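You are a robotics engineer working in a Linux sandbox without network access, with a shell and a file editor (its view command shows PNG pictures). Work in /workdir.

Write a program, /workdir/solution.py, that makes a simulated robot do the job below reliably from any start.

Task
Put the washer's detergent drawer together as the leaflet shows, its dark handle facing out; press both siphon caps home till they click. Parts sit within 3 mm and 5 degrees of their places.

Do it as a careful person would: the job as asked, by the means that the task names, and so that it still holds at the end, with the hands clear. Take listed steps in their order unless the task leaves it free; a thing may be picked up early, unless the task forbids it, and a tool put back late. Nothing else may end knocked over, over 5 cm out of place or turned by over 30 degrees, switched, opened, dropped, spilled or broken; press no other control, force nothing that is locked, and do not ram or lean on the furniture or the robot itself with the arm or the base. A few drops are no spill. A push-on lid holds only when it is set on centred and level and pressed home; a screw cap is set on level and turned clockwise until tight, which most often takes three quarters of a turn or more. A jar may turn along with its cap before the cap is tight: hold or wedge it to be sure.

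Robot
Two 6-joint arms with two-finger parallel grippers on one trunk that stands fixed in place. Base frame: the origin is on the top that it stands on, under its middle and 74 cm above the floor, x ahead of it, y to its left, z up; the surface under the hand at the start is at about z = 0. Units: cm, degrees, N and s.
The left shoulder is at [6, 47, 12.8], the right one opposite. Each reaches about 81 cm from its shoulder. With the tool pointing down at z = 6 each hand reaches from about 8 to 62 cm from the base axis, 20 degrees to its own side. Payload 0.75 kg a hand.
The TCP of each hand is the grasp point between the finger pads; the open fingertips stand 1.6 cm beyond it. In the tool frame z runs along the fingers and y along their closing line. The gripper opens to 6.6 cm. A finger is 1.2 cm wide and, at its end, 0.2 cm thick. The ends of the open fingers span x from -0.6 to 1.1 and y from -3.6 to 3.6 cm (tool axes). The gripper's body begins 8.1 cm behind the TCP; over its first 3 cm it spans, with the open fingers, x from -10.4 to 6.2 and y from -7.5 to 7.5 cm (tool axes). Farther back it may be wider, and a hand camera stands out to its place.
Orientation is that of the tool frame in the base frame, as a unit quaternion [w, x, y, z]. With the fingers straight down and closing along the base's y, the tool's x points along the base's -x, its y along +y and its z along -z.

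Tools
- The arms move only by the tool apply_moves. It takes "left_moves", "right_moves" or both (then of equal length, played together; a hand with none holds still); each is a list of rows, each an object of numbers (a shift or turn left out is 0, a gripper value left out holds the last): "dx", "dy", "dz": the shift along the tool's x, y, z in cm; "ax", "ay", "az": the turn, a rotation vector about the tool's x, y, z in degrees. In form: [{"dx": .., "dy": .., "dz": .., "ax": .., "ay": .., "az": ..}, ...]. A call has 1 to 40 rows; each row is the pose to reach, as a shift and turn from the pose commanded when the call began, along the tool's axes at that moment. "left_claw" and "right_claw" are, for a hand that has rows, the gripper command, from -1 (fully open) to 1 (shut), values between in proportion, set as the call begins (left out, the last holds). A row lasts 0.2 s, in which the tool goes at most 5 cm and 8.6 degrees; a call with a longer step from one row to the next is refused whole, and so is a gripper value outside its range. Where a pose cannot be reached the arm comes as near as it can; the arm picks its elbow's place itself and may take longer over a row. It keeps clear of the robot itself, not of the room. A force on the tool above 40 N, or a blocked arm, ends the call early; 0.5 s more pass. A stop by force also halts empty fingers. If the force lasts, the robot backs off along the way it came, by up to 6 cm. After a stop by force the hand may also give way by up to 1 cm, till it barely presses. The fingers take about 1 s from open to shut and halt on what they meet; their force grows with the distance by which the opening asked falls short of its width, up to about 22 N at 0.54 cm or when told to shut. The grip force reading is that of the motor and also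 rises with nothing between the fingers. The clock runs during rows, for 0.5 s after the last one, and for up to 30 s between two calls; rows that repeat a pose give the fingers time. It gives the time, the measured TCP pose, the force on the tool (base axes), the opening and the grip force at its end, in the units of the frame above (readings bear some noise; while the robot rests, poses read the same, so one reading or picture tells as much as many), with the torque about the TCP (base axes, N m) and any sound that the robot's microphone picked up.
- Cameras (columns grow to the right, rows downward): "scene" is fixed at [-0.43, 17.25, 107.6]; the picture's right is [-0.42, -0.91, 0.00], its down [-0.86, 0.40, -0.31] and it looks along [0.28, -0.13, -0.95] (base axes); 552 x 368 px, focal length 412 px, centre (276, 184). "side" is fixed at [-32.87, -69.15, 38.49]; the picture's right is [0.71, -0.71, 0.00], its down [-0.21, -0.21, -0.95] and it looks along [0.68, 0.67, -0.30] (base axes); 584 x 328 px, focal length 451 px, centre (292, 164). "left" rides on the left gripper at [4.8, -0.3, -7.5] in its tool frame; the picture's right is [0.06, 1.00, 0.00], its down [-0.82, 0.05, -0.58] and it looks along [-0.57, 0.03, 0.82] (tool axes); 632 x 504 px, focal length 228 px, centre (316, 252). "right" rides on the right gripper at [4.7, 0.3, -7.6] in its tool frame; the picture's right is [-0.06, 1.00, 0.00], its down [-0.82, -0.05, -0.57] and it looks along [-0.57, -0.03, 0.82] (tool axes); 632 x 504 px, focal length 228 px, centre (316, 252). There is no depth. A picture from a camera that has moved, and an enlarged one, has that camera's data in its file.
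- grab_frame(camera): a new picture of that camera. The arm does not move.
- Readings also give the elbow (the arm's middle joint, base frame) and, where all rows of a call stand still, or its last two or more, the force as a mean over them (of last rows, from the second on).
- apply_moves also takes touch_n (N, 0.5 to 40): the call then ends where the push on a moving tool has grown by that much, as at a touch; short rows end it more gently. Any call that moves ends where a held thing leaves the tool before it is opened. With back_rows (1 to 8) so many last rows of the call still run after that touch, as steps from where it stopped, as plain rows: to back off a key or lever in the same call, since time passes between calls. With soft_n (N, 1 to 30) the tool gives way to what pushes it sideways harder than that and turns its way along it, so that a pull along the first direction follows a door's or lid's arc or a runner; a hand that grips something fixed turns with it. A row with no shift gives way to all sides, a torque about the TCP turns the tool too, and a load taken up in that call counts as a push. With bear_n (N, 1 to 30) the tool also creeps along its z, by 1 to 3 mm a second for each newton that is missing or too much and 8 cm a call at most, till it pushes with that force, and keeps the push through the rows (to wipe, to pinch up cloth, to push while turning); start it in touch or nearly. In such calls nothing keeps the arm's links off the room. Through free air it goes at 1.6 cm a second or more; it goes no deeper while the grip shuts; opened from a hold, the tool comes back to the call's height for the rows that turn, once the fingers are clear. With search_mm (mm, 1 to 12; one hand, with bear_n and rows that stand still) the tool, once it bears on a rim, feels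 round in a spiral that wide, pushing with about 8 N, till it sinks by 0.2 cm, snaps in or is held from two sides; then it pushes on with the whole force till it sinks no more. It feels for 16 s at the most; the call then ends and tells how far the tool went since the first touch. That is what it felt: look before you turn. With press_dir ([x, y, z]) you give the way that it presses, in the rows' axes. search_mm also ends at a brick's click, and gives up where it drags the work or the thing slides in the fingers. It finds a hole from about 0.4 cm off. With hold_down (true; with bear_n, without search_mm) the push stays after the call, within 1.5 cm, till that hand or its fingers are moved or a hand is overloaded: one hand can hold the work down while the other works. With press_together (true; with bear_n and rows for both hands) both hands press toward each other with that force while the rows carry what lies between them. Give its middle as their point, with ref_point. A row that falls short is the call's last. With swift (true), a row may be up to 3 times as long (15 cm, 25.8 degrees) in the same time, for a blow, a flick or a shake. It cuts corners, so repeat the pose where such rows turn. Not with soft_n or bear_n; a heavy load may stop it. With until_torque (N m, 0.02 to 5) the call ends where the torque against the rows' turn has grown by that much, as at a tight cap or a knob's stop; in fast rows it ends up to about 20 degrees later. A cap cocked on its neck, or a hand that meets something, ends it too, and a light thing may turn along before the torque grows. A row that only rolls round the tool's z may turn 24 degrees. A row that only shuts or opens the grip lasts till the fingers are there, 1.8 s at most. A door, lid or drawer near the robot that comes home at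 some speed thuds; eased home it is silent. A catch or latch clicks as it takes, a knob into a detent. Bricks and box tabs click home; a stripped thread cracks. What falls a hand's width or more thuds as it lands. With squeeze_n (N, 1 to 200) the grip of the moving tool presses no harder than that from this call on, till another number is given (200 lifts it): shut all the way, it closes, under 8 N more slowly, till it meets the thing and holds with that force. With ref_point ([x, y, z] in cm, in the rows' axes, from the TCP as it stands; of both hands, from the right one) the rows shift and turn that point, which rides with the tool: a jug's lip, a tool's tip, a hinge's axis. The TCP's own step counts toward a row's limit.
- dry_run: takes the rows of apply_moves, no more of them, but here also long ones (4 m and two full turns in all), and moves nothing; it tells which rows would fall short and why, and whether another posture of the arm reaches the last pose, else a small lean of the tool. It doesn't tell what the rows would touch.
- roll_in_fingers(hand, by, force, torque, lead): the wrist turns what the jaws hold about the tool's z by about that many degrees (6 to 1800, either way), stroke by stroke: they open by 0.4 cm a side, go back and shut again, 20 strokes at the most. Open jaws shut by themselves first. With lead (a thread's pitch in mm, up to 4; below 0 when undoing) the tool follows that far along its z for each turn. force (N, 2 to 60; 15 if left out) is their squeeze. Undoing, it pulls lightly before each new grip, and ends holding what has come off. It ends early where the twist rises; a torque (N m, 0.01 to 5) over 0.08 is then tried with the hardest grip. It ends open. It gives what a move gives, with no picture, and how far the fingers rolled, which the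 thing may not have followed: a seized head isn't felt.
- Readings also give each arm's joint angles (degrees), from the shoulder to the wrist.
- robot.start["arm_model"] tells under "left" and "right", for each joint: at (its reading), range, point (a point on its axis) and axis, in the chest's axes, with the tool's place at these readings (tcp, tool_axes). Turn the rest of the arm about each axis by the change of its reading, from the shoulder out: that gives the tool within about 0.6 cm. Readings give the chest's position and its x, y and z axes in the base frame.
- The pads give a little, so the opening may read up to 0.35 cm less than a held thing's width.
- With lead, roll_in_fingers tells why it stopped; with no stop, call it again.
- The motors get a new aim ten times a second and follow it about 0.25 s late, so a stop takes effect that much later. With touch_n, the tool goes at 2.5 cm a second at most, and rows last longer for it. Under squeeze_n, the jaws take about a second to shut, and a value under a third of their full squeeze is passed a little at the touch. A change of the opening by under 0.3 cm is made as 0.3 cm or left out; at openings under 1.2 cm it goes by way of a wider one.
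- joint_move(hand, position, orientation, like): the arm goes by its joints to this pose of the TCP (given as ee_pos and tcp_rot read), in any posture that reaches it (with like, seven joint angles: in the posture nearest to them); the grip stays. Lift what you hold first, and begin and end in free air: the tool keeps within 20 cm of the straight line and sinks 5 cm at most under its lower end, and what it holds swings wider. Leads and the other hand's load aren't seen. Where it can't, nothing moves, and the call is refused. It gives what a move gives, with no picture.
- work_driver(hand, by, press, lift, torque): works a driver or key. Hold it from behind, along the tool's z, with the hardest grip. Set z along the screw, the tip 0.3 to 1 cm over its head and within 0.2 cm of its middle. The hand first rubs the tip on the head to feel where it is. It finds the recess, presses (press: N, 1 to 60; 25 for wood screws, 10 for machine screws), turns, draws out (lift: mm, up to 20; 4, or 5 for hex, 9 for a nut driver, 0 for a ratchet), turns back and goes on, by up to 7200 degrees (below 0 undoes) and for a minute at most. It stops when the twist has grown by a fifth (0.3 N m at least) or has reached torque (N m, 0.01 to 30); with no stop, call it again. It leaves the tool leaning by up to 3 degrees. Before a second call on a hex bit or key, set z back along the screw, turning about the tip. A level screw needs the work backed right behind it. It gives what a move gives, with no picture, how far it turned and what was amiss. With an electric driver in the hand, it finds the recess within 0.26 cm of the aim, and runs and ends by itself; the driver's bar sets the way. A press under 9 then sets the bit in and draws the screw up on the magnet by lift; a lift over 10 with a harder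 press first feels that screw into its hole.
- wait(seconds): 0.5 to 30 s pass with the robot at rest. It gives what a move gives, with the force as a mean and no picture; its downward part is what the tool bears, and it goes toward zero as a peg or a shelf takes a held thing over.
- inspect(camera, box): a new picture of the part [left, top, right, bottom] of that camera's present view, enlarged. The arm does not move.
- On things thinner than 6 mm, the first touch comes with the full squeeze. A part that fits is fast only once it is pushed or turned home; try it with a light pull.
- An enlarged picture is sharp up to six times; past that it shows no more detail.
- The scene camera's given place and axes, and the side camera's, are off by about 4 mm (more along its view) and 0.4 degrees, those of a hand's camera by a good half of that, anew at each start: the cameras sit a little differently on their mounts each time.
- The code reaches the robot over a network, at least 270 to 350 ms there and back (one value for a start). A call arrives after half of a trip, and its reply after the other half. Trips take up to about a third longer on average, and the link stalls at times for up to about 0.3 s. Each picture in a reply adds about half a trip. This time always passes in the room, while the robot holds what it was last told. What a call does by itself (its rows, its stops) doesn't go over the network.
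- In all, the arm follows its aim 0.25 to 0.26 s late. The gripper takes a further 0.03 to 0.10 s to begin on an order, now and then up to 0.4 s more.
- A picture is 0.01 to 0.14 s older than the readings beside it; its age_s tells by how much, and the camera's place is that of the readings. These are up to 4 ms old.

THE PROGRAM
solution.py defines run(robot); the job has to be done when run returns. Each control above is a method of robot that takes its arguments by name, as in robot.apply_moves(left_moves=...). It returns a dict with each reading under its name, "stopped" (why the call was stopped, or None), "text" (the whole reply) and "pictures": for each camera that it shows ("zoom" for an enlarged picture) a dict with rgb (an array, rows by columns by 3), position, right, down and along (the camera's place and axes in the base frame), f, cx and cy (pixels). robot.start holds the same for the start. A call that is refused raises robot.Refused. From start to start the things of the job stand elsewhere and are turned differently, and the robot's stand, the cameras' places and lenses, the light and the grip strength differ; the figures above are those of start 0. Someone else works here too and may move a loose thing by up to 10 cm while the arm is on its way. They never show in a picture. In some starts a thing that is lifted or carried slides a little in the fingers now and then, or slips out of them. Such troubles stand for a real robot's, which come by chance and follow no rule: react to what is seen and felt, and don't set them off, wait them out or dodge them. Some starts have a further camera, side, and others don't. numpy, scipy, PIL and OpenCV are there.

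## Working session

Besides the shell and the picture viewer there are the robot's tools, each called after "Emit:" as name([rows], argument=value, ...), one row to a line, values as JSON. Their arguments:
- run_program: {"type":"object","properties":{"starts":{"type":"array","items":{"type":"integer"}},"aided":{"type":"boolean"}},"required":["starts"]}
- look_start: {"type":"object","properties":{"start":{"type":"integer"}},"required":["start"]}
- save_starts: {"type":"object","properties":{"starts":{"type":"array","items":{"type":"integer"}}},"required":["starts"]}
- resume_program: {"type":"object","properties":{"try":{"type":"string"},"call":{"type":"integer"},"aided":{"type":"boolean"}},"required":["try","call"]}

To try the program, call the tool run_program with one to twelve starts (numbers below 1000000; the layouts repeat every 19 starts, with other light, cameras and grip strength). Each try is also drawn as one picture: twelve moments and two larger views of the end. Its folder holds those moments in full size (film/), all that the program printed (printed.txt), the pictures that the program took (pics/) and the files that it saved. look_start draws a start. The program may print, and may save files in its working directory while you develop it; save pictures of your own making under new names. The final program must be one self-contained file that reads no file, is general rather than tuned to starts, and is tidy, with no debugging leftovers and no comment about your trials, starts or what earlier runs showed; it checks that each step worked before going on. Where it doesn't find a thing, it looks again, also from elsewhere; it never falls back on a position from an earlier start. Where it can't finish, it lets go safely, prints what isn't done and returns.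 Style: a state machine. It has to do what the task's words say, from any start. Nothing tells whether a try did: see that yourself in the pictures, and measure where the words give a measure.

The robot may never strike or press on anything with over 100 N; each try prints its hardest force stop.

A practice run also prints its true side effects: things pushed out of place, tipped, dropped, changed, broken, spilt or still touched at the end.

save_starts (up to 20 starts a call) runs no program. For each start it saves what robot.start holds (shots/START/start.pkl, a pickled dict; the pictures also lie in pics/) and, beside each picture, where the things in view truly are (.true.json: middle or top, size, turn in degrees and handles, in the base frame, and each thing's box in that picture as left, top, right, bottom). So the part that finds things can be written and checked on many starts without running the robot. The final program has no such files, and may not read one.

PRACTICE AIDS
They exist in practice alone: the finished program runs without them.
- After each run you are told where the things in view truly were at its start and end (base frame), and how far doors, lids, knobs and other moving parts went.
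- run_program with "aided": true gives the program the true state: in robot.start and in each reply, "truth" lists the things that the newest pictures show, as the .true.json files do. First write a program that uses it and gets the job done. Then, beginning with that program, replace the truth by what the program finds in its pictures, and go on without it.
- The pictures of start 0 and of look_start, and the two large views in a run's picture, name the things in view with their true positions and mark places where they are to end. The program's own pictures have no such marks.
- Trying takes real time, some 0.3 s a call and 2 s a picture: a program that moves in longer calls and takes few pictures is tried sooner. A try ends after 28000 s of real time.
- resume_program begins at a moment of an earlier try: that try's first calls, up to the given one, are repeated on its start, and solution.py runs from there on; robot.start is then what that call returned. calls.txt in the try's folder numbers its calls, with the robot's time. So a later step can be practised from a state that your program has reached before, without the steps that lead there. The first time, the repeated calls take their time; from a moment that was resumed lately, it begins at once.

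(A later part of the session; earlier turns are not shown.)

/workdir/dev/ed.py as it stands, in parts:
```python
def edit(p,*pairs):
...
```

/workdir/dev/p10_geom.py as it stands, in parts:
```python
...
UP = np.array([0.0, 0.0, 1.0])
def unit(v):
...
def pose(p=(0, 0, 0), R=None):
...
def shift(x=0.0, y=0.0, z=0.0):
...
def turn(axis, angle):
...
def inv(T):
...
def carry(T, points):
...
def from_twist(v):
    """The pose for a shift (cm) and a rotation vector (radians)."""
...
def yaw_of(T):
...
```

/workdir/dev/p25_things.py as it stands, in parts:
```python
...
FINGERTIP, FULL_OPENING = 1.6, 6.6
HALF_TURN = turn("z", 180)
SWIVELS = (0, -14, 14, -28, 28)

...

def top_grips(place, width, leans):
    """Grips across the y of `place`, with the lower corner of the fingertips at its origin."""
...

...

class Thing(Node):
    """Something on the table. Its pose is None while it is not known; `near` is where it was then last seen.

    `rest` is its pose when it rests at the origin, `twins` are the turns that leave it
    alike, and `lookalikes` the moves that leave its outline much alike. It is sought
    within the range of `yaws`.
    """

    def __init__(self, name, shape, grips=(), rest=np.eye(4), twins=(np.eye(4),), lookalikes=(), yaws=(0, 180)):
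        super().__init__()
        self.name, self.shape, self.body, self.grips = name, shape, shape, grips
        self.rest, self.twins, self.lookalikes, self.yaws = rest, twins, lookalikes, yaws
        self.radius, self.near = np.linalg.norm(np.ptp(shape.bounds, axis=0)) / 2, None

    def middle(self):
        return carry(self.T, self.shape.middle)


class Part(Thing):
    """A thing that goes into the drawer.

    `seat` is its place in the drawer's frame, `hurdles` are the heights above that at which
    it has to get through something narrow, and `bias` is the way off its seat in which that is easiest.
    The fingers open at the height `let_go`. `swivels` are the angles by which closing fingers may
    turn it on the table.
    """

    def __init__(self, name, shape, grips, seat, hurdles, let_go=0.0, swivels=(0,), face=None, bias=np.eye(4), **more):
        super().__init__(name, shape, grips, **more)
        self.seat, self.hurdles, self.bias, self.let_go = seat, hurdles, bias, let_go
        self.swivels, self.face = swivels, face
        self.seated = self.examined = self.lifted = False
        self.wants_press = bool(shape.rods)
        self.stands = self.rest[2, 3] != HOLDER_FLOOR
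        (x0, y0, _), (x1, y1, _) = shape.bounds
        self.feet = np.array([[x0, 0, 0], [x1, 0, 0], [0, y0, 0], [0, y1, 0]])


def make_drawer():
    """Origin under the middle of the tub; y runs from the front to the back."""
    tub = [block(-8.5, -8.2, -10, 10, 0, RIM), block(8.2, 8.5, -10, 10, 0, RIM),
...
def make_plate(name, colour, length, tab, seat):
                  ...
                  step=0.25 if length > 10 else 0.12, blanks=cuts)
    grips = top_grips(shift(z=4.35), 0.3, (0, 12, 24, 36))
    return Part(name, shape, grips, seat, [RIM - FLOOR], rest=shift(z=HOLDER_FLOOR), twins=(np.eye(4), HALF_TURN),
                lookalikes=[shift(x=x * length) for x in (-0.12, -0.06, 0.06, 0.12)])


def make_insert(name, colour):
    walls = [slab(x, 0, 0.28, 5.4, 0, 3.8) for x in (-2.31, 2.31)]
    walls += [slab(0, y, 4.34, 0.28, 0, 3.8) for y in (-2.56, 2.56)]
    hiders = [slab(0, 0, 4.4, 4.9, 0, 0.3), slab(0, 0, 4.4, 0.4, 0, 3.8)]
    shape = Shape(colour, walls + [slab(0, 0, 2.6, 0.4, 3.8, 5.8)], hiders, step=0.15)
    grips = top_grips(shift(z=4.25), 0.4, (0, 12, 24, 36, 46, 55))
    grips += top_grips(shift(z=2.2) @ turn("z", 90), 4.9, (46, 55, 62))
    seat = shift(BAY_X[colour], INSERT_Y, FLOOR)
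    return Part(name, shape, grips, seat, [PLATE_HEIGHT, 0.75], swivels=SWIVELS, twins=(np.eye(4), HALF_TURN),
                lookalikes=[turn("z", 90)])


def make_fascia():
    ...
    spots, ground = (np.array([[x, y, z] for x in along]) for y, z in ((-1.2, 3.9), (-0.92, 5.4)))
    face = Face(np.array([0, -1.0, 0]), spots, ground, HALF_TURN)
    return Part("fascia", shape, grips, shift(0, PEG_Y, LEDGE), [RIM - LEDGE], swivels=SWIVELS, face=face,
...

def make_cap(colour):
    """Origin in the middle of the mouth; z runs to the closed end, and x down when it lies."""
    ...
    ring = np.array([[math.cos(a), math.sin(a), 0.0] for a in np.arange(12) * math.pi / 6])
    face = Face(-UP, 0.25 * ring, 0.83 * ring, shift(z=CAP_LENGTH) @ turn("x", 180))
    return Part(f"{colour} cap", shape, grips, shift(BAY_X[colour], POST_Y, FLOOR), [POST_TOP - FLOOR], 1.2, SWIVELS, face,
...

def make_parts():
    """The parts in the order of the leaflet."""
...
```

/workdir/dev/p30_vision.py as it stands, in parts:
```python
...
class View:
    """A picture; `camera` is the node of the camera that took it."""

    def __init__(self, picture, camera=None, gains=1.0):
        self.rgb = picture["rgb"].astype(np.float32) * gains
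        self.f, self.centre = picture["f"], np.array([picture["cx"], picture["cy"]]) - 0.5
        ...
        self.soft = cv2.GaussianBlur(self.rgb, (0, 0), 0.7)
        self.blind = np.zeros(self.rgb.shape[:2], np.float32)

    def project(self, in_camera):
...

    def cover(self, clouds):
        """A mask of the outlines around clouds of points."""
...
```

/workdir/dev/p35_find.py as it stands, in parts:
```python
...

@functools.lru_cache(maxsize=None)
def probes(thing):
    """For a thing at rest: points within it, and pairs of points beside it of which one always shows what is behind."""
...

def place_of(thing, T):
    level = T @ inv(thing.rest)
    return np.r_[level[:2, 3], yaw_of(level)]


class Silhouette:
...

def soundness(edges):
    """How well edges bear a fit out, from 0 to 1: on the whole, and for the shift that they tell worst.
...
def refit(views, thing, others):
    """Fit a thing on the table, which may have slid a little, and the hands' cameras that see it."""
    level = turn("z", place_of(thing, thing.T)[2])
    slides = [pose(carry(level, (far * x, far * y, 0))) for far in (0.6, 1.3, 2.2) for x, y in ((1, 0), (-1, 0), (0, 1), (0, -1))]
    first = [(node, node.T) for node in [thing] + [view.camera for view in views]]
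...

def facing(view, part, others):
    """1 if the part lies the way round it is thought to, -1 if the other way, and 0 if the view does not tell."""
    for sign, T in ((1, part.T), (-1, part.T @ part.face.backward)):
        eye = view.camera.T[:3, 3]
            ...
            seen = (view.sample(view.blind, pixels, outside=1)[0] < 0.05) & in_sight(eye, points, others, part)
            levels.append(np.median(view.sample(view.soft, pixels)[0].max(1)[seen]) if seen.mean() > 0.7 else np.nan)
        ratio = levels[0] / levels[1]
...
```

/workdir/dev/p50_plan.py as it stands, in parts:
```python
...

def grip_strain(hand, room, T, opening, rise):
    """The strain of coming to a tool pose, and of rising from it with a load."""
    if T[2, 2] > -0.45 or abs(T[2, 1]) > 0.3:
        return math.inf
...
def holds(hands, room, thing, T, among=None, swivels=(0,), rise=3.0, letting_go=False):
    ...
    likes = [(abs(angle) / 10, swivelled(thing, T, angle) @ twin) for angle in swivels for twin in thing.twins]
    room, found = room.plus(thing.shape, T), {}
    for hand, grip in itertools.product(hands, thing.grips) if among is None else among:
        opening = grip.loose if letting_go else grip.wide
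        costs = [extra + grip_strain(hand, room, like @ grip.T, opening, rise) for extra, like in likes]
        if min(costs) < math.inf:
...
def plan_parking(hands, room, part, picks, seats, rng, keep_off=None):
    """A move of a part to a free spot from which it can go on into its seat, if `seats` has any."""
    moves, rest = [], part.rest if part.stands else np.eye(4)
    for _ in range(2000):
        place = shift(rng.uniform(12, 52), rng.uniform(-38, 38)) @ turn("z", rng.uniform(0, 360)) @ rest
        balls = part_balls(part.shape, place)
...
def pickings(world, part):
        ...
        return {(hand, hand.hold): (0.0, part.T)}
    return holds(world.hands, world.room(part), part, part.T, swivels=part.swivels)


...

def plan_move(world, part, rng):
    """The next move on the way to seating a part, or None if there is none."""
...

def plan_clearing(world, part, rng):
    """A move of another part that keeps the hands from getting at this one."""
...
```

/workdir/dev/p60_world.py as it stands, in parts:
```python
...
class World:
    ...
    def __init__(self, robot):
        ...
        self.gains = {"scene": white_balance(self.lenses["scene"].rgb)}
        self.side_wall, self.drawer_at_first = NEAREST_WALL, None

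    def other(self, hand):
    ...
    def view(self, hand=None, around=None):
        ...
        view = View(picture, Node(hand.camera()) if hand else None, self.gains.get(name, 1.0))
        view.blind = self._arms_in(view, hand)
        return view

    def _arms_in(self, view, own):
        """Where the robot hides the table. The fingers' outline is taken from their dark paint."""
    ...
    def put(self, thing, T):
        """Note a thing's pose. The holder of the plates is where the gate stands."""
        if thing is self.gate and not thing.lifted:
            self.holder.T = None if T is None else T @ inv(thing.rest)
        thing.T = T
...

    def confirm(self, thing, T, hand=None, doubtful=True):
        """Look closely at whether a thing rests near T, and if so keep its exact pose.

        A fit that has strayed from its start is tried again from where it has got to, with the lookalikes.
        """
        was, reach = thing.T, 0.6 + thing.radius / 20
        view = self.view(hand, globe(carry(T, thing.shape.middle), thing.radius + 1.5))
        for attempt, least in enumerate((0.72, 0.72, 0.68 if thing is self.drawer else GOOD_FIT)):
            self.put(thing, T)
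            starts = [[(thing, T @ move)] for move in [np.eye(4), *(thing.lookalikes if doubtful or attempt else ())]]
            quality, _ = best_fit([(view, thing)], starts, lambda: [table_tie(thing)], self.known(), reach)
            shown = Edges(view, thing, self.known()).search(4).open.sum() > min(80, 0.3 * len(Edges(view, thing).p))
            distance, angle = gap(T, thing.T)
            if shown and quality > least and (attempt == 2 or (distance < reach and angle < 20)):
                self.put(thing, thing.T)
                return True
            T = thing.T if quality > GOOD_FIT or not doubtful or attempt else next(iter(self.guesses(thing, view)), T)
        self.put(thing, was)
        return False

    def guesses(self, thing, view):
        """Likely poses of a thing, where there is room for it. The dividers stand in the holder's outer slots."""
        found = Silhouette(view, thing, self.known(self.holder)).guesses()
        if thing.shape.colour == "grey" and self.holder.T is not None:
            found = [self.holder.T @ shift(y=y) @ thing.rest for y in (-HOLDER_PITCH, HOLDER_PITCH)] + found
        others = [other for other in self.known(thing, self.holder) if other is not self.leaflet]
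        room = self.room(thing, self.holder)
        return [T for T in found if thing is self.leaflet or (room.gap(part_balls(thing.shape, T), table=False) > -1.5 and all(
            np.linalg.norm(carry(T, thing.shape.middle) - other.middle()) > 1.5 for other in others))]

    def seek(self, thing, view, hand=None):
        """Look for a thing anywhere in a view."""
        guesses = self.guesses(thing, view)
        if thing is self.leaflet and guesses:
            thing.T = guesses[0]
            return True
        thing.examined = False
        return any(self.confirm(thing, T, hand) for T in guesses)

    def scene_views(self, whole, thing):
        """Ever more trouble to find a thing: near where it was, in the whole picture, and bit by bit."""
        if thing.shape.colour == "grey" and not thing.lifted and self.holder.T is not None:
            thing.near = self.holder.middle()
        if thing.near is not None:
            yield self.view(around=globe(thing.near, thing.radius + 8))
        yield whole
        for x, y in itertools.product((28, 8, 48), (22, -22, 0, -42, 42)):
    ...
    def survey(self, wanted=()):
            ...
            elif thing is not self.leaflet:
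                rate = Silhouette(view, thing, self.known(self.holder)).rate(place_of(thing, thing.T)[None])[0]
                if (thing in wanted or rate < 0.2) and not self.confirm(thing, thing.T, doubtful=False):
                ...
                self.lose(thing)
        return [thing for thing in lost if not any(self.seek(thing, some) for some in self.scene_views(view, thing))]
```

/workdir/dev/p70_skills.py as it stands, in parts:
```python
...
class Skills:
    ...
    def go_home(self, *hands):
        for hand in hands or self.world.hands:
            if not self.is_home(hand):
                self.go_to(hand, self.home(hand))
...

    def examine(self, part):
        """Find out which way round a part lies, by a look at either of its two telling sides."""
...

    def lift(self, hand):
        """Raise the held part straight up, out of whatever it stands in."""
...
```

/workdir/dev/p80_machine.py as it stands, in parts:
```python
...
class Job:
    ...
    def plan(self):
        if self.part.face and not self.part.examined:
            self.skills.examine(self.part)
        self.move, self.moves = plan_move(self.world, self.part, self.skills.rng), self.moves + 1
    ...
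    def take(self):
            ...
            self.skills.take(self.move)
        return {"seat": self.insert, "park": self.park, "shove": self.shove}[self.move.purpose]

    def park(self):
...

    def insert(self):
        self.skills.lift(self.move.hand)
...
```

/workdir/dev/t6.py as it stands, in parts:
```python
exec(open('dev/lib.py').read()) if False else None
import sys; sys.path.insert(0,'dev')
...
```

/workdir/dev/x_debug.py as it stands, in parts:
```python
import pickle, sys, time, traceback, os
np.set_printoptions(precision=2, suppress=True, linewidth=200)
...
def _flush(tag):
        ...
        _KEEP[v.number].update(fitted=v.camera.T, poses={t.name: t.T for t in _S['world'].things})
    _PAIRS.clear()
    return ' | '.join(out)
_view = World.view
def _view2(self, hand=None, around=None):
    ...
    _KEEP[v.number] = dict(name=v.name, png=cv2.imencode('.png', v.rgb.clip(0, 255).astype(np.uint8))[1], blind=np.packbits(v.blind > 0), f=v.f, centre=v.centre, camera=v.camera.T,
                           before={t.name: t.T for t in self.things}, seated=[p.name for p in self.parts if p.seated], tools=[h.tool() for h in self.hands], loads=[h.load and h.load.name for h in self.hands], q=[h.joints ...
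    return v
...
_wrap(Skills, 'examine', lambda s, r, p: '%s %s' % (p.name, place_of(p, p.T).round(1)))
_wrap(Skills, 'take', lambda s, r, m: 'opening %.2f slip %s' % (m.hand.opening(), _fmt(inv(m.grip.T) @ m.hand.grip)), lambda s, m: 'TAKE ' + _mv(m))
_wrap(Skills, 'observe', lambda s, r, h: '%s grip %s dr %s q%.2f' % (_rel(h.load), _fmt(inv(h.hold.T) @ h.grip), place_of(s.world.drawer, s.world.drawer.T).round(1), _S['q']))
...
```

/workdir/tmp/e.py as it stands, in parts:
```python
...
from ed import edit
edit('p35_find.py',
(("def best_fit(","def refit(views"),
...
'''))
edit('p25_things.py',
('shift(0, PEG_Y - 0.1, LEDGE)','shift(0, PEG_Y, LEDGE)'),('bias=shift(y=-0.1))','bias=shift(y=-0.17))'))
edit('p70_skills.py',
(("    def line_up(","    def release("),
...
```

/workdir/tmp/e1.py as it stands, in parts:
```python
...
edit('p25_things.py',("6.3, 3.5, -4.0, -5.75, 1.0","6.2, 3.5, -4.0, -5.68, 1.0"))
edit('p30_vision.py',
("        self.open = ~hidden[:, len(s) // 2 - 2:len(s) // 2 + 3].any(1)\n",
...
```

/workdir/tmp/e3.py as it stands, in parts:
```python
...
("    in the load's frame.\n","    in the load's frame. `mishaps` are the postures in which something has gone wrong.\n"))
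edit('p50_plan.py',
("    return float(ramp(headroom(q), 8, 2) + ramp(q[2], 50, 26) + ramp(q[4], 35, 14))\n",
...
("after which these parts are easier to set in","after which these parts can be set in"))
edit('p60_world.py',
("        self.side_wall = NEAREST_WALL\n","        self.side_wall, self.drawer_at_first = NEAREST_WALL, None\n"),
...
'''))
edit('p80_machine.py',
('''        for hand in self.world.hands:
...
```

View /workdir/tmp/a.png

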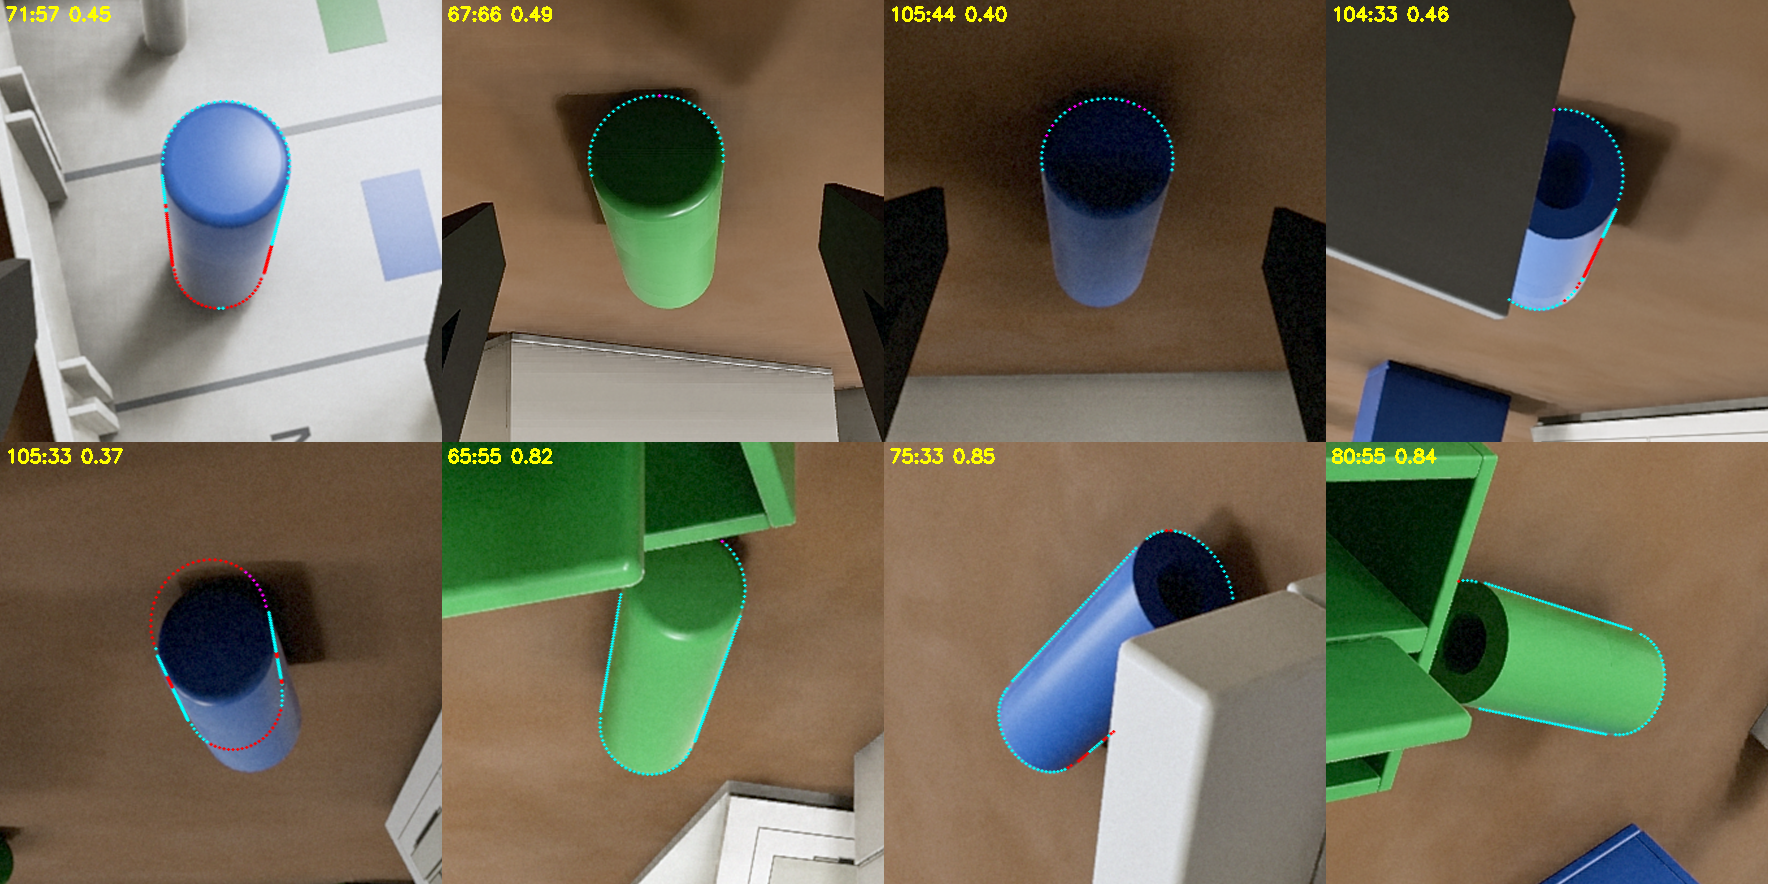

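```bash
cd /workdir; cp -r dev /tmp/dev_before_rescue; python - <<'E'
import sys; sys.path.insert(0,'dev')
from ed import edit
edit('p25_things.py',
(("class Thing(Node):","def make_drawer"),'''class Thing(Node):
    """Something on the table. Its pose is None while it is not known; `near` is where it was then last seen.

    `rest` is its pose when it rests at the origin, `twins` are the turns that leave it
    alike, and `lookalikes` the moves that leave its outline much alike. It is sought
    within the range of `yaws`. It is `astray` if it has fallen, and may then lie tilted or on
    other things; `falls` are the poses in which it lies on the bare table after that.
    """

    def __init__(self, name, shape, grips=(), rest=np.eye(4), twins=(np.eye(4),), lookalikes=(), yaws=(0, 180), falls=()):
        self.name, self.shape, self.body, self.grips = name, shape, shape, grips
        self.rest, self.twins, self.lookalikes, self.yaws = rest, twins, lookalikes, yaws
        self.falls = [shift(z=-carry(T, shape.corners)[:, 2].min()) @ T for T in (R @ pose(-shape.middle) for R in falls)]
        self.radius, self.near = np.linalg.norm(np.ptp(shape.bounds, axis=0)) / 2, None
        self.astray = self.examined = False
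        super().__init__()

    def middle(self):
        return carry(self.T, self.shape.middle)


class Part(Thing):
    """A thing that goes into the drawer.

    `seat` is its place in the drawer's frame, `hurdles` are the heights above that at which
    it has to get through something narrow, and `bias` is the way off its seat in which that is easiest.
    The fingers open at the height `let_go`. `swivels` are the angles by which closing fingers may
    turn it on the table. `odd_grips` serve only to pick it up after a fall, and all `faces` but
    the last only to tell how it has fallen.
    """

    def __init__(self, name, shape, grips, seat, hurdles, let_go=0.0, swivels=(0,), faces=(), bias=np.eye(4),
                 odd_grips=(), **more):
        super().__init__(name, shape, grips, **more)
        self.seat, self.hurdles, self.bias, self.let_go = seat, hurdles, bias, let_go
        self.swivels, self.faces, self.odd_grips = swivels, faces, odd_grips
        self.seated = self.lifted = False
        self.wants_press = bool(shape.rods)
        self.stands = self.rest[2, 3] != HOLDER_FLOOR
        (x0, y0, _), (x1, y1, _) = shape.bounds
        self.feet = np.array([[x0, 0, 0], [x1, 0, 0], [0, y0, 0], [0, y1, 0]])


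'''),
("def top_grips(place, width, leans):","def top_grips(place, width, leans=(0, 20)):"),
("HALF_TURN = turn(\"z\", 180)\n","HALF_TURN, OVERTURN, TOPPLE = turn(\"z\", 180), turn(\"y\", 180), turn(\"x\", -90)\n"),
(("    grips = top_grips(shift(z=4.35)","def make_insert"),'''    grips = top_grips(shift(z=4.35), 0.3, (0, 12, 24, 36))
    odd = [(shift(0, -0.03, 4.9) @ TOPPLE @ turn("z", 90), tab), (shift(z=1.3) @ OVERTURN, 0.3)]
    odd += [(shift(side * (length / 2 - 1.3), 0, 1.8) @ turn("y", 90 * side), 0.3) for side in (-1, 1)]
    if length < FULL_OPENING:
        odd.append((shift(0, -0.03, 1.5) @ TOPPLE @ turn("z", 90), length))
    else:
        odd += [(shift(x, -0.03, 2.0) @ TOPPLE, 4.0) for x in (-7, -4.5, 4.5, 7)]
    return Part(name, shape, grips, seat, [RIM - FLOOR], rest=shift(z=HOLDER_FLOOR), twins=(np.eye(4), HALF_TURN),
                lookalikes=[shift(x=x * length) for x in (-0.12, -0.06, 0.06, 0.12)], falls=[TOPPLE],
                odd_grips=[grip for place, width in odd for grip in top_grips(place, width)])


'''),
("""                lookalikes=[turn("z", 90)])
""","""                lookalikes=[turn("z", 90)], falls=[TOPPLE, turn("y", 90), turn("x", 141)], odd_grips=odd)
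"""),
("    seat = shift(BAY_X[colour], INSERT_Y, FLOOR)\n","""    odd = top_grips(shift(z=1.8) @ OVERTURN @ turn("z", 90), 4.9, (0, 20, 40))
    seat = shift(BAY_X[colour], INSERT_Y, FLOOR)
"""),
(("    face = Face(np.array([0, -1.0, 0])","def make_cap"),'''    handle = Face(np.array([0, -1.0, 0]), spots, ground, HALF_TURN)
    spots, ground = (np.array([[side * x + dx, 0, 0] for side in (-1, 1) for dx in (-0.15, 0, 0.15)]) for x in (5.0, 3.5))
    holes = Face(-UP, spots, ground, shift(z=6.0) @ OVERTURN)
    odd = [(shift(x, -0.6 * side, 3.0) @ turn("x", -90 * side), 6.0) for side in (-1, 1) for x in (-6.5, -4, 4, 6.5)]
    odd.append((shift(z=1.5) @ OVERTURN, 1.8))
    return Part("fascia", shape, grips, shift(0, PEG_Y, LEDGE), [RIM - LEDGE], swivels=SWIVELS, faces=(holes, handle),
                bias=shift(y=-0.17), falls=[TOPPLE, inv(TOPPLE)],
                odd_grips=[grip for place, width in odd for grip in top_grips(place, width)])


'''),
(("    face = Face(-UP, 0.25 * ring","def make_parts"),'''    mouth = Face(-UP, 0.25 * ring, 0.83 * ring, shift(z=CAP_LENGTH) @ turn("x", 180))
    return Part(f"{colour} cap", shape, grips, shift(BAY_X[colour], POST_Y, FLOOR), [POST_TOP - FLOOR], 1.2, SWIVELS, [mouth],
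                rest=shift(-CAP_LENGTH / 2, 0, CAP_RADIUS) @ turn("y", 90), twins=[turn("z", a) for a in range(0, 360, 15)],
                falls=[np.eye(4)])


'''))
edit('p35_find.py',
(("@functools.lru_cache(maxsize=None)\ndef probes","def soundness"),'''def probes(shape, rest):
    """For a shape at rest: points within it, and pairs of points beside it of which one always shows what is behind."""
    rng, sizes = np.random.default_rng(0), np.sort(shape.boxes[:, 1] - shape.boxes[:, 0])
    areas = sizes[:, 1] * sizes[:, 2]
    boxes = shape.boxes[rng.choice(len(areas), 300, p=areas / areas.sum())]
    spread = rng.uniform(0.1, 0.9, (300, 3)) if shape.rods else rng.beta(0.35, 0.35, (300, 3))
    inner = carry(rest, boxes[:, 0] + (boxes[:, 1] - boxes[:, 0]) * spread)
    upright = int(np.argmax(np.abs(rest[2, :3])))
    pairs = []
    for along, across in itertools.permutations([i for i in range(3) if i != upright]):
        low, high = shape.bounds[:, along]
        for t, side in itertools.product(np.linspace(0.05, 0.95, 3 + int((high - low) / 3)), (0, 1)):
            pair = shape.bounds.copy()
            pair[:, along], pair[:, across] = low + t * (high - low), shape.bounds[side, across] + (1.4 * side - 0.7)
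            pairs.append(pair)
    # Higher up, a wall may be behind the thing.
    pairs = carry(rest, pairs)
    return inner[inner[:, 2] < 11][:100], pairs[pairs[:, 0, 2] < 11]


class Silhouette:
    """Rates places (x, y, yaw) of a thing that lies as at `rest`, by how well its paint fills its outline in a view."""

    def __init__(self, view, thing, others, rest):
        self.view, self.thing, self.rest, self.probes = view, thing, rest, probes(thing.body, rest)
        covered = view.cover([carry(other.T, other.shape.corners) for other in others if other is not thing])
        self.unsure = np.maximum(view.blind, covered * (view.changed < 0.5 if thing.astray else 1)) > 0
        self.paint = likeness(view.soft, thing.shape.colour).astype(np.float32)
        self.inner = np.where(self.unsure, np.float32(0.5), self.paint)
        self.outer = np.where(self.unsure, np.float32(0.25), self.paint)

    def _values(self, image, outside, places, points):
        c, s = np.cos(np.radians(places[:, 2:])), np.sin(np.radians(places[:, 2:]))
        x, y, z = points.reshape(-1, 3).T
        moved = np.stack([places[:, :1] + c * x - s * y, places[:, 1:2] + s * x + c * y, 0 * c + z], -1)
        return self.view.sample(image, self.view.pixels(moved), outside).reshape(len(places), *points.shape[:-1])

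    def rate(self, places=np.zeros((1, 3))):
        inner, pairs = self.probes
        return np.concatenate([self._values(self.inner, 0.5, some, inner).mean(1)
                               - self._values(self.outer, 0.25, some, pairs).min(2).mean(1)
                               for some in np.array_split(places, 1 + len(places) // 4000)])

    def guesses(self, count=3):
        """The best (rate, pose) pairs, from different spots."""
        inner, rng = self.probes[0], np.random.default_rng(0)
        middle, radius = inner.mean(0), np.ptp(inner[:, :2], axis=0).max() / 2
        cell = float(np.clip(np.ptp(inner[:, :2], axis=0).min() / 8, 0.5, 2.0))
        seeds = self.view.on_level(np.argwhere((self.paint > 0.4) & ~self.unsure)[:, ::-1], middle[2])[:, :2]
        seeds = np.unique(np.round(seeds[((seeds > TABLE[0]) & (seeds < TABLE[1])).all(1)] / cell), axis=0) * cell
        if not len(seeds):
            return []
        step = min(15.0, math.degrees(1.5 * cell / radius))
        places = np.concatenate([np.c_[seeds - carry(turn("z", yaw), middle)[:2], np.full(len(seeds), yaw)]
                                 for yaw in np.arange(*(0, 360) if self.thing.astray else self.thing.yaws, step)])
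        rates, found = self.rate(places), []
        for _ in range(count):
            best = places[rates.argmax()]
            rates[np.linalg.norm(places[:, :2] - best[:2], axis=1) < 3.0] = -1
            for spread in (1.0, 0.7, 0.5, 0.3, 0.15):
                near = np.r_[[best], best + spread * rng.normal(size=(200, 3)) * (cell, cell, step)]
                best = near[self.rate(near).argmax()]
            found.append((self.rate(best[None])[0], shift(*best[:2]) @ turn("z", best[2]) @ self.rest))
        return found


def table_tie(thing, cm=2.0, degrees=15.0):
    """The tie of a thing that rests on the table: it can slide and turn, but hardly tilt unless it is astray."""
    upright = np.abs(thing.T[2, :3]) > 0.8
    return Tie(thing, cm, degrees) if thing.astray else Tie(thing, np.where(upright, 0.03, cm), np.where(upright, degrees, 0.3))


def upsets(thing, T, eye, count):
    """Poses of a fallen thing that look much like T from an eye, though higher or lower, tilted or turned over."""
    rng, middle = np.random.default_rng(count), carry(T, thing.shape.middle)
    sight = (eye - middle) / (eye - middle)[2]
    for _ in range(count):
        tilt = from_twist(rng.normal(size=6) * (0.3, 0.3, 0, 0.25, 0.25, 0.06))
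        over = turn(rng.choice(list("xyz")), rng.choice((0, 180)))
        yield pose(middle + sight * (rng.uniform(0, 7.5) - middle[2])) @ tilt @ pose(R=T[:3, :3]) @ over @ pose(-thing.shape.middle)


'''),
("""    level = turn("z", place_of(thing, thing.T)[2])
""","""    level = turn("z", yaw_of(thing.T @ inv(thing.rest)))
"""),
("def facing(view, part, others):","def facing(view, part, face, others):"),("part.face.","face."),
("if seen.mean() > 0.7 else","if seen.mean() > 0.55 else"))
edit('p30_vision.py',("""        self.blind = np.zeros(self.rgb.shape[:2], np.float32)
""","""        self.blind = self.changed = np.zeros(self.rgb.shape[:2], np.float32)
"""),
('''    """A picture; `camera` is the node of the camera that took it."""''','''    """A picture; `camera` is the node of the camera that took it.

    `blind` masks what the robot hides, and `changed` what differs from an earlier picture.
    """'''),
("    def cover(self, clouds):",'''    def compare(self, earlier):
        """Mark what differs from a whole picture that the same camera took earlier."""
        grid = np.stack(np.meshgrid(*map(np.arange, self.size)), -1)
        then = earlier.sample(earlier.soft, (grid - self.centre) * earlier.f / self.f + earlier.centre)
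        now = cv2.GaussianBlur(self.rgb, (0, 0), self.f / earlier.f * 0.8)
        self.changed = (np.abs(np.log((now + 20) / (then + 20))).max(2) > 0.15).astype(np.float32)

    def cover(self, clouds):'''))
edit('p60_world.py',
("        self.side_wall, self.drawer_at_first = NEAREST_WALL, None\n","        self.side_wall, self.drawer_at_first, self.last_scene = NEAREST_WALL, None, None\n"),
("        view.blind = self._arms_in(view, hand)\n","""        view.blind = self._arms_in(view, hand)
        if hand is None and self.last_scene is not None:
            view.compare(self.last_scene)
"""),
("        if thing is self.gate and not thing.lifted:\n","        if thing is self.gate and not (thing.lifted or thing.astray):\n"),
(("    def confirm(","    def scene_views("),'''    def confirm(self, thing, T, hand=None, doubtful=True):
        """Look closely at whether a thing rests near T, and if so keep its exact pose.

        A fit that has strayed from its start is tried again from where it has got to, with the lookalikes.
        """
        was, reach = thing.T, 0.6 + thing.radius / 20
        view = self.view(hand, globe(carry(T, thing.shape.middle), thing.radius + 1.5 + 1.5 * thing.astray))
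        wary = thing is self.drawer or (doubtful and thing.near is not None and not thing.astray)
        for attempt, least in enumerate((0.72, 0.72, 0.68 if wary else GOOD_FIT)):
            poses = [T @ move for move in [np.eye(4), *(thing.lookalikes if doubtful or attempt else ())]]
            if thing.astray and (doubtful or attempt):
                poses += upsets(thing, T, view.camera.T[:3, 3], 20 + attempt) if attempt else self.guesses(thing, view)
            self.put(thing, T)
            quality, _ = best_fit([(view, thing)], [[(thing, start)] for start in poses], lambda: [table_tie(thing)],
                                  self.known(), reach)
            shown = Edges(view, thing, self.known()).search(4).open.sum() > min(80, 0.3 * len(Edges(view, thing).p))
            distance, angle = gap(T, thing.T)
            if shown and quality > least and (attempt == 2 or (distance < reach and angle < 20)):
                self.put(thing, thing.T)
                thing.examined &= not thing.astray
                return True
            keep = quality > GOOD_FIT or attempt or thing.astray or not doubtful
            T = thing.T if keep else next(iter(self.guesses(thing, view)), T)
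        self.put(thing, was)
        return False

    def guesses(self, thing, view):
        """Likely poses of a thing, where there is room for it. The dividers stand in the holder's outer slots."""
        rests = [thing.rest, *(thing.falls if thing.astray else ())]
        rated = [pair for rest in rests for pair in Silhouette(view, thing, self.known(self.holder), rest).guesses()]
        found = [T for rate, T in sorted(rated, key=lambda pair: -pair[0]) if rate > 0.35]
        if thing.shape.colour == "grey" and self.holder.T is not None and not thing.astray:
            found = [self.holder.T @ shift(y=y) @ thing.rest for y in (-HOLDER_PITCH, HOLDER_PITCH)] + found
        others = [other for other in self.known(thing, self.holder) if other is not self.leaflet]
        room = self.room(thing, self.holder)
        return [T for T in found if thing is self.leaflet or (room.gap(part_balls(thing.shape, T), table=False) > -1.5 and all(
            np.linalg.norm(carry(T, thing.shape.middle) - other.middle()) > 1.5 for other in others))]

    def seek(self, thing, view, hand=None):
        """Look for a thing anywhere in a view. One that has been seen before may have fallen since."""
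        if thing is self.leaflet:
            thing.T = next(iter(self.guesses(thing, view)), None)
            return thing.T is not None
        thing.examined = False
        for thing.astray in (False, True) if thing.falls and thing.near is not None else (False,):
            if any(self.confirm(thing, T, hand) for T in self.guesses(thing, view)[:3 if thing.astray else 5]):
                return True
        return False

'''),
("""        if thing.shape.colour == "grey" and not thing.lifted and self.holder.T is not None:
            thing.near = self.holder.middle()
        if thing.near is not None:
            yield self.view(around=globe(thing.near, thing.radius + 8))
""","""        in_holder = thing.shape.colour == "grey" and not thing.lifted and self.holder.T is not None
        if in_holder or thing.near is not None:
            yield self.view(around=globe(self.holder.middle() if in_holder else thing.near, thing.radius + 8))
"""),
("Silhouette(view, thing, self.known(self.holder)).rate(place_of(thing, thing.T)[None])[0]","Silhouette(view, thing, self.known(self.holder), thing.T).rate()[0]"),
("""        return [thing for thing in lost if not any(self.seek(thing, some) for some in self.scene_views(view, thing))]
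""","""        missing = [thing for thing in lost if not any(self.seek(thing, some) for some in self.scene_views(view, thing))]
        if not any(thing.astray for thing in wanted):
            self.last_scene = view
        return missing
"""))
edit('p50_plan.py',
("def grip_strain(hand, room, T, opening, rise):","def grip_strain(hand, room, T, opening, rise, slope):"),
('''    """The strain of coming to a tool pose, and of rising from it with a load."""
    if T[2, 2] > -0.45 or abs(T[2, 1]) > 0.3:''','''    """The strain of coming to a tool pose, and of rising from it with a load. `slope` limits that of the closing line."""
    if T[2, 2] > -0.45 or abs(T[2, 1]) > slope:'''),
("    room, found = room.plus(thing.shape, T), {}\n","    room, found, slope = room.plus(thing.shape, T), {}, 0.8 if thing.astray else 0.3\n"),
("like @ grip.T, opening, rise) for","like @ grip.T, opening, rise, slope) for"),
("""    moves, rest = [], part.rest if part.stands else np.eye(4)
    for _ in range(2000):
""","""    moves, is_odd = [], any(grip in part.odd_grips for _, grip in picks)
    rests = part.falls if is_odd else [part.rest if part.stands else np.eye(4)]
    for rest in itertools.islice(itertools.cycle(rests), 2000):
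"""),
("    return holds(world.hands, world.room(part), part, part.T, swivels=part.swivels)\n","    return holds(world.hands, world.room(part), part, part.T, swivels=(0,) if part.astray else part.swivels)\n"),
(("def plan_move(","def plan_clearing"),'''def takeovers(taker, part, odd_grip, seats):
    """The (cost, grip, twin) with which a hand can take a part that the other has by an odd grip, best first."""
    def swept(T, opening):
        return np.concatenate([moved_balls(stood_off(T, distance), tool_balls(opening)) for distance in (0, 2, 4)])

    giver, found = swept(odd_grip.T, odd_grip.width), []
    for grip, twin in itertools.product(part.grips, part.twins):
        free = ball_gap(giver, swept(twin @ grip.T, grip.wide))
        if free > 0.5:
            found.append((seats.get((taker, grip), [8.0])[0] + 3 * ramp(free, 2.5, 0.5), grip, twin))
    return sorted(found, key=lambda item: item[0])


def plan_rescue(world, part, seats):
    """A move that picks up a fallen part by an odd grip, for the other hand to take it over."""
    picks = holds(world.hands, world.room(part), part, part.T, itertools.product(world.hands, part.odd_grips))
    return cheapest(Move(cost + onward + abs(grip.T[0, 3]) / 5, part, hand, grip, T, T, "hand over")
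                    for (hand, grip), (cost, T) in picks.items()
                    for onward, *_ in takeovers(world.other(hand), part, grip, seats)[:1])


def plan_meeting(world, giver, rng):
    """A move by which the other hand takes over a held part in the air; the part is at its `end`."""
    part, taker, room = giver.load, world.other(giver), world.room()
    options = takeovers(taker, part, giver.hold, seat_holds([taker], room, part, world.drawer.T))[:8]
    moves = []
    for attitude in Rotation.from_quat(rng.normal(size=(8000, 4))).as_matrix():
        T = pose(rng.uniform((20, -18, 18), (42, 18, 34)), attitude) @ pose(-part.shape.middle)
        tool = T @ giver.grip
        cost = strain(giver, room, tool, FULL_OPENING, 3.0)
        if cost == math.inf or room.gap(part_balls(part.shape, T)) < 4:
            continue
        cost += strain(giver, room, stood_off(tool), FULL_OPENING, 3.0) + tool[2, 2]
        beside = Room(room.groups, arm_balls(giver.calibration.links(giver.calibration.readings_for(tool)), 0)[FINGER_BALLS:])
        for onward, grip, twin in options:
            aim = T @ twin @ grip.T
            more = sum(strain(taker, beside, place, grip.wide, 0.5) for place in (aim, stood_off(aim))) + aim[2, 2]
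            if cost + more < math.inf:
                moves.append(Move(cost + more + onward, part, taker, grip, T @ twin, T, "hand over"))
        if len(moves) > 150:
            break
    return cheapest(moves)


def plan_move(world, part, rng):
    """The next move on the way to seating a part, or None if there is none."""
    hands, room, picks, holder = world.hands, world.room(part), pickings(world, part), world.hand_with(part)
    if holder and holder.hold in part.odd_grips:
        return Move(0.0, part, holder, holder.hold, part.T, part.T, "hand over")
    if picks and (not part.examined or (holder and holder.is_askew())):
        return plan_parking(hands, room, part, picks, {}, rng)
    seats = seat_holds(hands, room, part, world.drawer.T)
    best = best_move(part, picks, seats, "seat")
    if picks and seats and part.stands and not (best and best.cost < least_cost(seats) + 3.0):
        best = cheapest([best, plan_parking(hands, room, part, picks, seats, rng)])
    if part.astray:
        best = best or plan_rescue(world, part, seats)
    if not picks:
        return best or plan_clearing(world, part, rng)
    to_come = [other for other in world.parts if not other.seated]
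    return best or plan_shove(world, to_come, rng) or plan_shove(world, [part], rng)


'''))
edit('p70_skills.py',
("        for hand in hands or self.world.hands:\n","        for hand in hands or sorted(self.world.hands, key=lambda hand: hand.load is not None):\n"),
(("    def examine(self, part):","    def lift("),'''    def locate(self, hand, part):
        """Find by a close look from aslant how high and how tilted a part is that has gone astray; tells if it has."""
        world, was = self.world, part.T
        others, arm, corners = world.known(part), world.other(hand).balls(), carry(was, part.shape.corners)

        def fault(q, eye):
            seen = in_sight(eye, corners + UP, others) & ~behind_balls(eye, corners, arm)
            return -5 * seen.mean() - 5 * np.abs(unit(carry(inv(was), eye) - part.shape.middle)).min()

        goals = viewpoints(hand, world.room(beside=hand), part.middle(), self.rng, fault, (22, 32), (10, 65), 4.0)
        if not goals:
            return False
        self.go(hand, goals)
        view = world.view(hand, globe(part.middle(), part.radius + 4.0))
        if world.hand_with(part):
            poses = [was] + [pose(1.2 * self.rng.normal(size=3)) @ was for _ in range(40)]
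        else:
            poses = [was, *upsets(part, was, world.lenses["scene"].told[:3, 3], 120)]
        for _ in range(2):
            quality, _ = best_fit([(view, part)], [[(part, T)] for T in poses], lambda: [table_tie(part)], others, 1.0, 0.9)
            poses = [part.T] + [jolt @ part.T for jolt in JOLTS]
        if quality < GOOD_FIT:
            part.T = was
        return quality >= GOOD_FIT

    def check_face(self, hand, part, face):
        """Turn a part's pose the right way round by a look at either of two telling sides; tells if it could."""
        world, others = self.world, self.world.known(part)

        def fault(q, eye):
            costs = []
            for T in (part.T, part.T @ face.backward):
                spots = carry(T, face.spots)
                angle = angle_between(eye - spots.mean(0), T[:3, :3] @ face.normal)
                hidden = 1 - np.mean([in_sight(eye + 2.5 * jolt[:3, 3], spots, others) for jolt in JOLTS])
                costs.append(math.inf if angle > 64 else abs(angle - 36) / 15 + 10 * hidden)
            return min(costs)

        goals = viewpoints(hand, world.room(beside=hand), part.middle(), self.rng, fault, (19, 34), (25, 65))
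        for first in range(0, min(len(goals), 4), 3):
            self.go(hand, goals[first:])
            verdict = facing(self.look([hand], part)[0], part, face, others)
            if verdict:
                part.T = part.T if verdict > 0 else part.T @ face.backward
                return True
        return False

    def examine(self, part):
        """Find out how a part lies, and which way round, with whichever hand can see that."""
        checks = [functools.partial(self.check_face, face=face) for face in part.faces]
        checks = [self.locate] + checks if part.astray else checks[-1:]
        for hand in sorted(self.world.hands, key=lambda hand: SIDE[hand.side] * part.T[1, 3]):
            while checks and checks[0](hand, part):
                checks.pop(0)
            if checks:
                self.go_home(hand)
        if checks and part.astray:
            raise Trouble(f"cannot see how the {part.name} has fallen")
        part.examined = not checks

    def take(self, move):
        """Grip a thing that rests on the table or in the other hand."""
        hand, thing, grip, other = move.hand, move.thing, move.grip, self.world.other(move.hand)
        like = inv(thing.T) @ move.start
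        if other.load is not thing:
            self.go_home(other)
        hand.open(grip.wide)
        self.go_to(hand, stood_off(move.start @ grip.T))
        self.look([hand], thing)
        hand.step(stood_off(thing.T @ like @ grip.T, 2.5), rests=1, learn=True)
        view, = self.look([hand], thing)
        if thing.examined and any(facing(view, thing, face, self.world.known()) < 0 for face in thing.faces[-1:]):
            thing.examined = False
            raise Trouble(f"the {thing.name} lies the other way round")
        self.close_on(move, thing.T @ like)

    def close_on(self, move, T):
        """Bring the open fingers around the thing of a move, which is at T, and shut them.

        To catch the edges of a thing that lies flat, the fingertips go down till they touch what it lies on.
        """
        hand, thing, grip, aim = move.hand, move.thing, move.grip, T @ move.grip.T
        hand.settle(aim, 0.15, way=aim[:3, 2], tries=4)
        if thing.astray and grip in thing.odd_grips:
            hand.step(stood_off(aim, -0.35), pace=0.08, rests=2)
        tool = hand.tool()
        hand.shut()
        if not hand.is_closed_on(grip) or hand.opening() > grip.width + 0.1:
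            raise Trouble(f"the fingers have not closed on the {thing.name}")
        hand.load, hand.hold = thing, grip
        hand.regrip(inv(T) @ tool)
        thing.astray &= grip not in thing.grips

    def hand_over(self, giver):
        """Have the other hand take the held part by a proper grip."""
        part, meeting = giver.load, plan_meeting(self.world, giver, self.rng)
        if meeting is None:
            raise Trouble(f"the hands find no place to pass on the {part.name}")
        self.go_to(giver, meeting.end @ giver.grip)
        if not self.locate(meeting.hand, part):
            raise Trouble(f"the {part.name} is not to be seen")
        self.take(meeting._replace(start=part.T @ inv(meeting.end) @ meeting.start))
        self.let_go(giver)

'''))
edit('p80_machine.py',
("        if self.part.face and not self.part.examined:\n","        if not self.part.examined and not self.world.hand_with(self.part):\n"),
("""        return {"seat": self.insert, "park": self.park, "shove": self.shove}[self.move.purpose]
""","""        return {"seat": self.insert, "park": self.park, "shove": self.shove, "hand over": self.hand_over}[self.move.purpose]
"""),
("    def insert(self):","""    def hand_over(self):
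        self.skills.lift(self.move.hand)
        self.skills.hand_over(self.move.hand)
        return self.survey

    def insert(self):"""))
edit('p25_things.py',("        self.astray = self.examined = False\n","        self.astray, self.examined, self.faces = False, False, ()\n"))
s=open('dev/x_debug.py').read()
s=s.replace("import pickle, sys","def place_of(thing, T):\n    L = T @ inv(thing.rest)\n    return np.r_[L[:2, 3], yaw_of(L)] if not thing.astray else np.r_[carry(T, thing.shape.middle), T[2, :3]]\nimport pickle, sys",1)
s=s.replace("_wrap(Skills, 'take',","_wrap(Skills, 'locate', lambda s, r, h, p: '%s %s %s q%.2f' % (p.name, r, place_of(p, p.T).round(2), _S['q']))\n_wrap(Skills, 'hand_over', lambda s, r, h: 'done')\n_wrap(Skills, 'take',",1)
s=s.replace("before={t.name","changed=np.packbits(v.changed > 0), astray=[t.name for t in self.things if t.astray], before={t.name")
s=s.replace("    _PAIRS.clear()\n    return ' | '.join(out)","    _PAIRS.clear()\n    return ' | '.join(out[-3:])")
open('dev/x_debug.py','w').write(s)
open('dev/lib.py','a').write("\ndef place_of(thing, T):\n    L = T @ inv(thing.rest)\n    return np.r_[L[:2, 3], yaw_of(L)]\n")
E
grep -n "resting\|place_of\|\.face\b" dev/p[0-9]*.py; python dev/build.py dev/x_debug.py; timeout 550 python dev/t17.py "[0,3,7,12,15]"; cat dev/t12.py | head -40
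```

```text
2412 lines
0 dr.99 dr.99 fa.76 so.86 bl.96 ga.81 bl.92 gr.94 ri.93 le.86 []  leaflet 4.5 0 12 3s
3 dr.94 fa.92 so.95 bl.94 ga.88 bl.93 gr.96 ri.90 le.92 []  12 3s
7 dr.88 fa.94 so.77 bl.90 ga.93 bl.70 bl.70 bl.70 gr.95 ri.95 le.92 []  leaflet 39.8 -2 12 4s
12 dr.90 fa.95 so.77 bl.96 bl.96 ga.88 bl.96 gr.95 ri.89 le.94 []  12 2s
15 dr.89 dr.89 fa.87 so.91 so.90 bl.88 ga.88 bl.96 gr.68 gr.68 gr.68 ri.93 le.95 []  12 4s
from rec import *
from rec import _Still
exec(open('dev/truth.py').read())
def tworld(i,wall=59.5):
    w=World(_Still(i)); P=layout(i); w.side_wall=wall
    for t in w.things: t.T=P.get(t.name)
    w.drawer_at_first=w.drawer.T
    for h in w.hands: set_joints(w,h,joints_for(h.side,Skills(w).home(h)))
    return w
if __name__=='__main__':
  for i in eval(sys.argv[1]):
    w=tworld(i,float(sys.argv[2])); rng=np.random.default_rng(0); s=''; t0=time.time()
    for p in w.parts:
        s+=' |'
        for k in range(4):
            m=plan_move(w,p,rng)
            if m is None: s+=' NONE'; break
            s+=f" {m.hand.side[0]}{m.cost:.1f}"
            if m.purpose=='shove': s+='(shove %.1f %.0f)'%(np.linalg.norm(carry(m.end,m.thing.shape.middle)-m.thing.middle()),gap(m.start,m.end)[1])
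            elif m.thing is not p: s+='(%s)'%m.thing.name
            m.thing.T=m.end
            if m.purpose=='seat': s+='/e%.0f'%m.hand.calibration.readings_for(m.end@m.grip.T)[2]; break
        w.join(p)
    print(i,place_of(w.drawer,w.drawer.T).round(),s,'%.0fs'%(time.time()-t0),flush=True)
```

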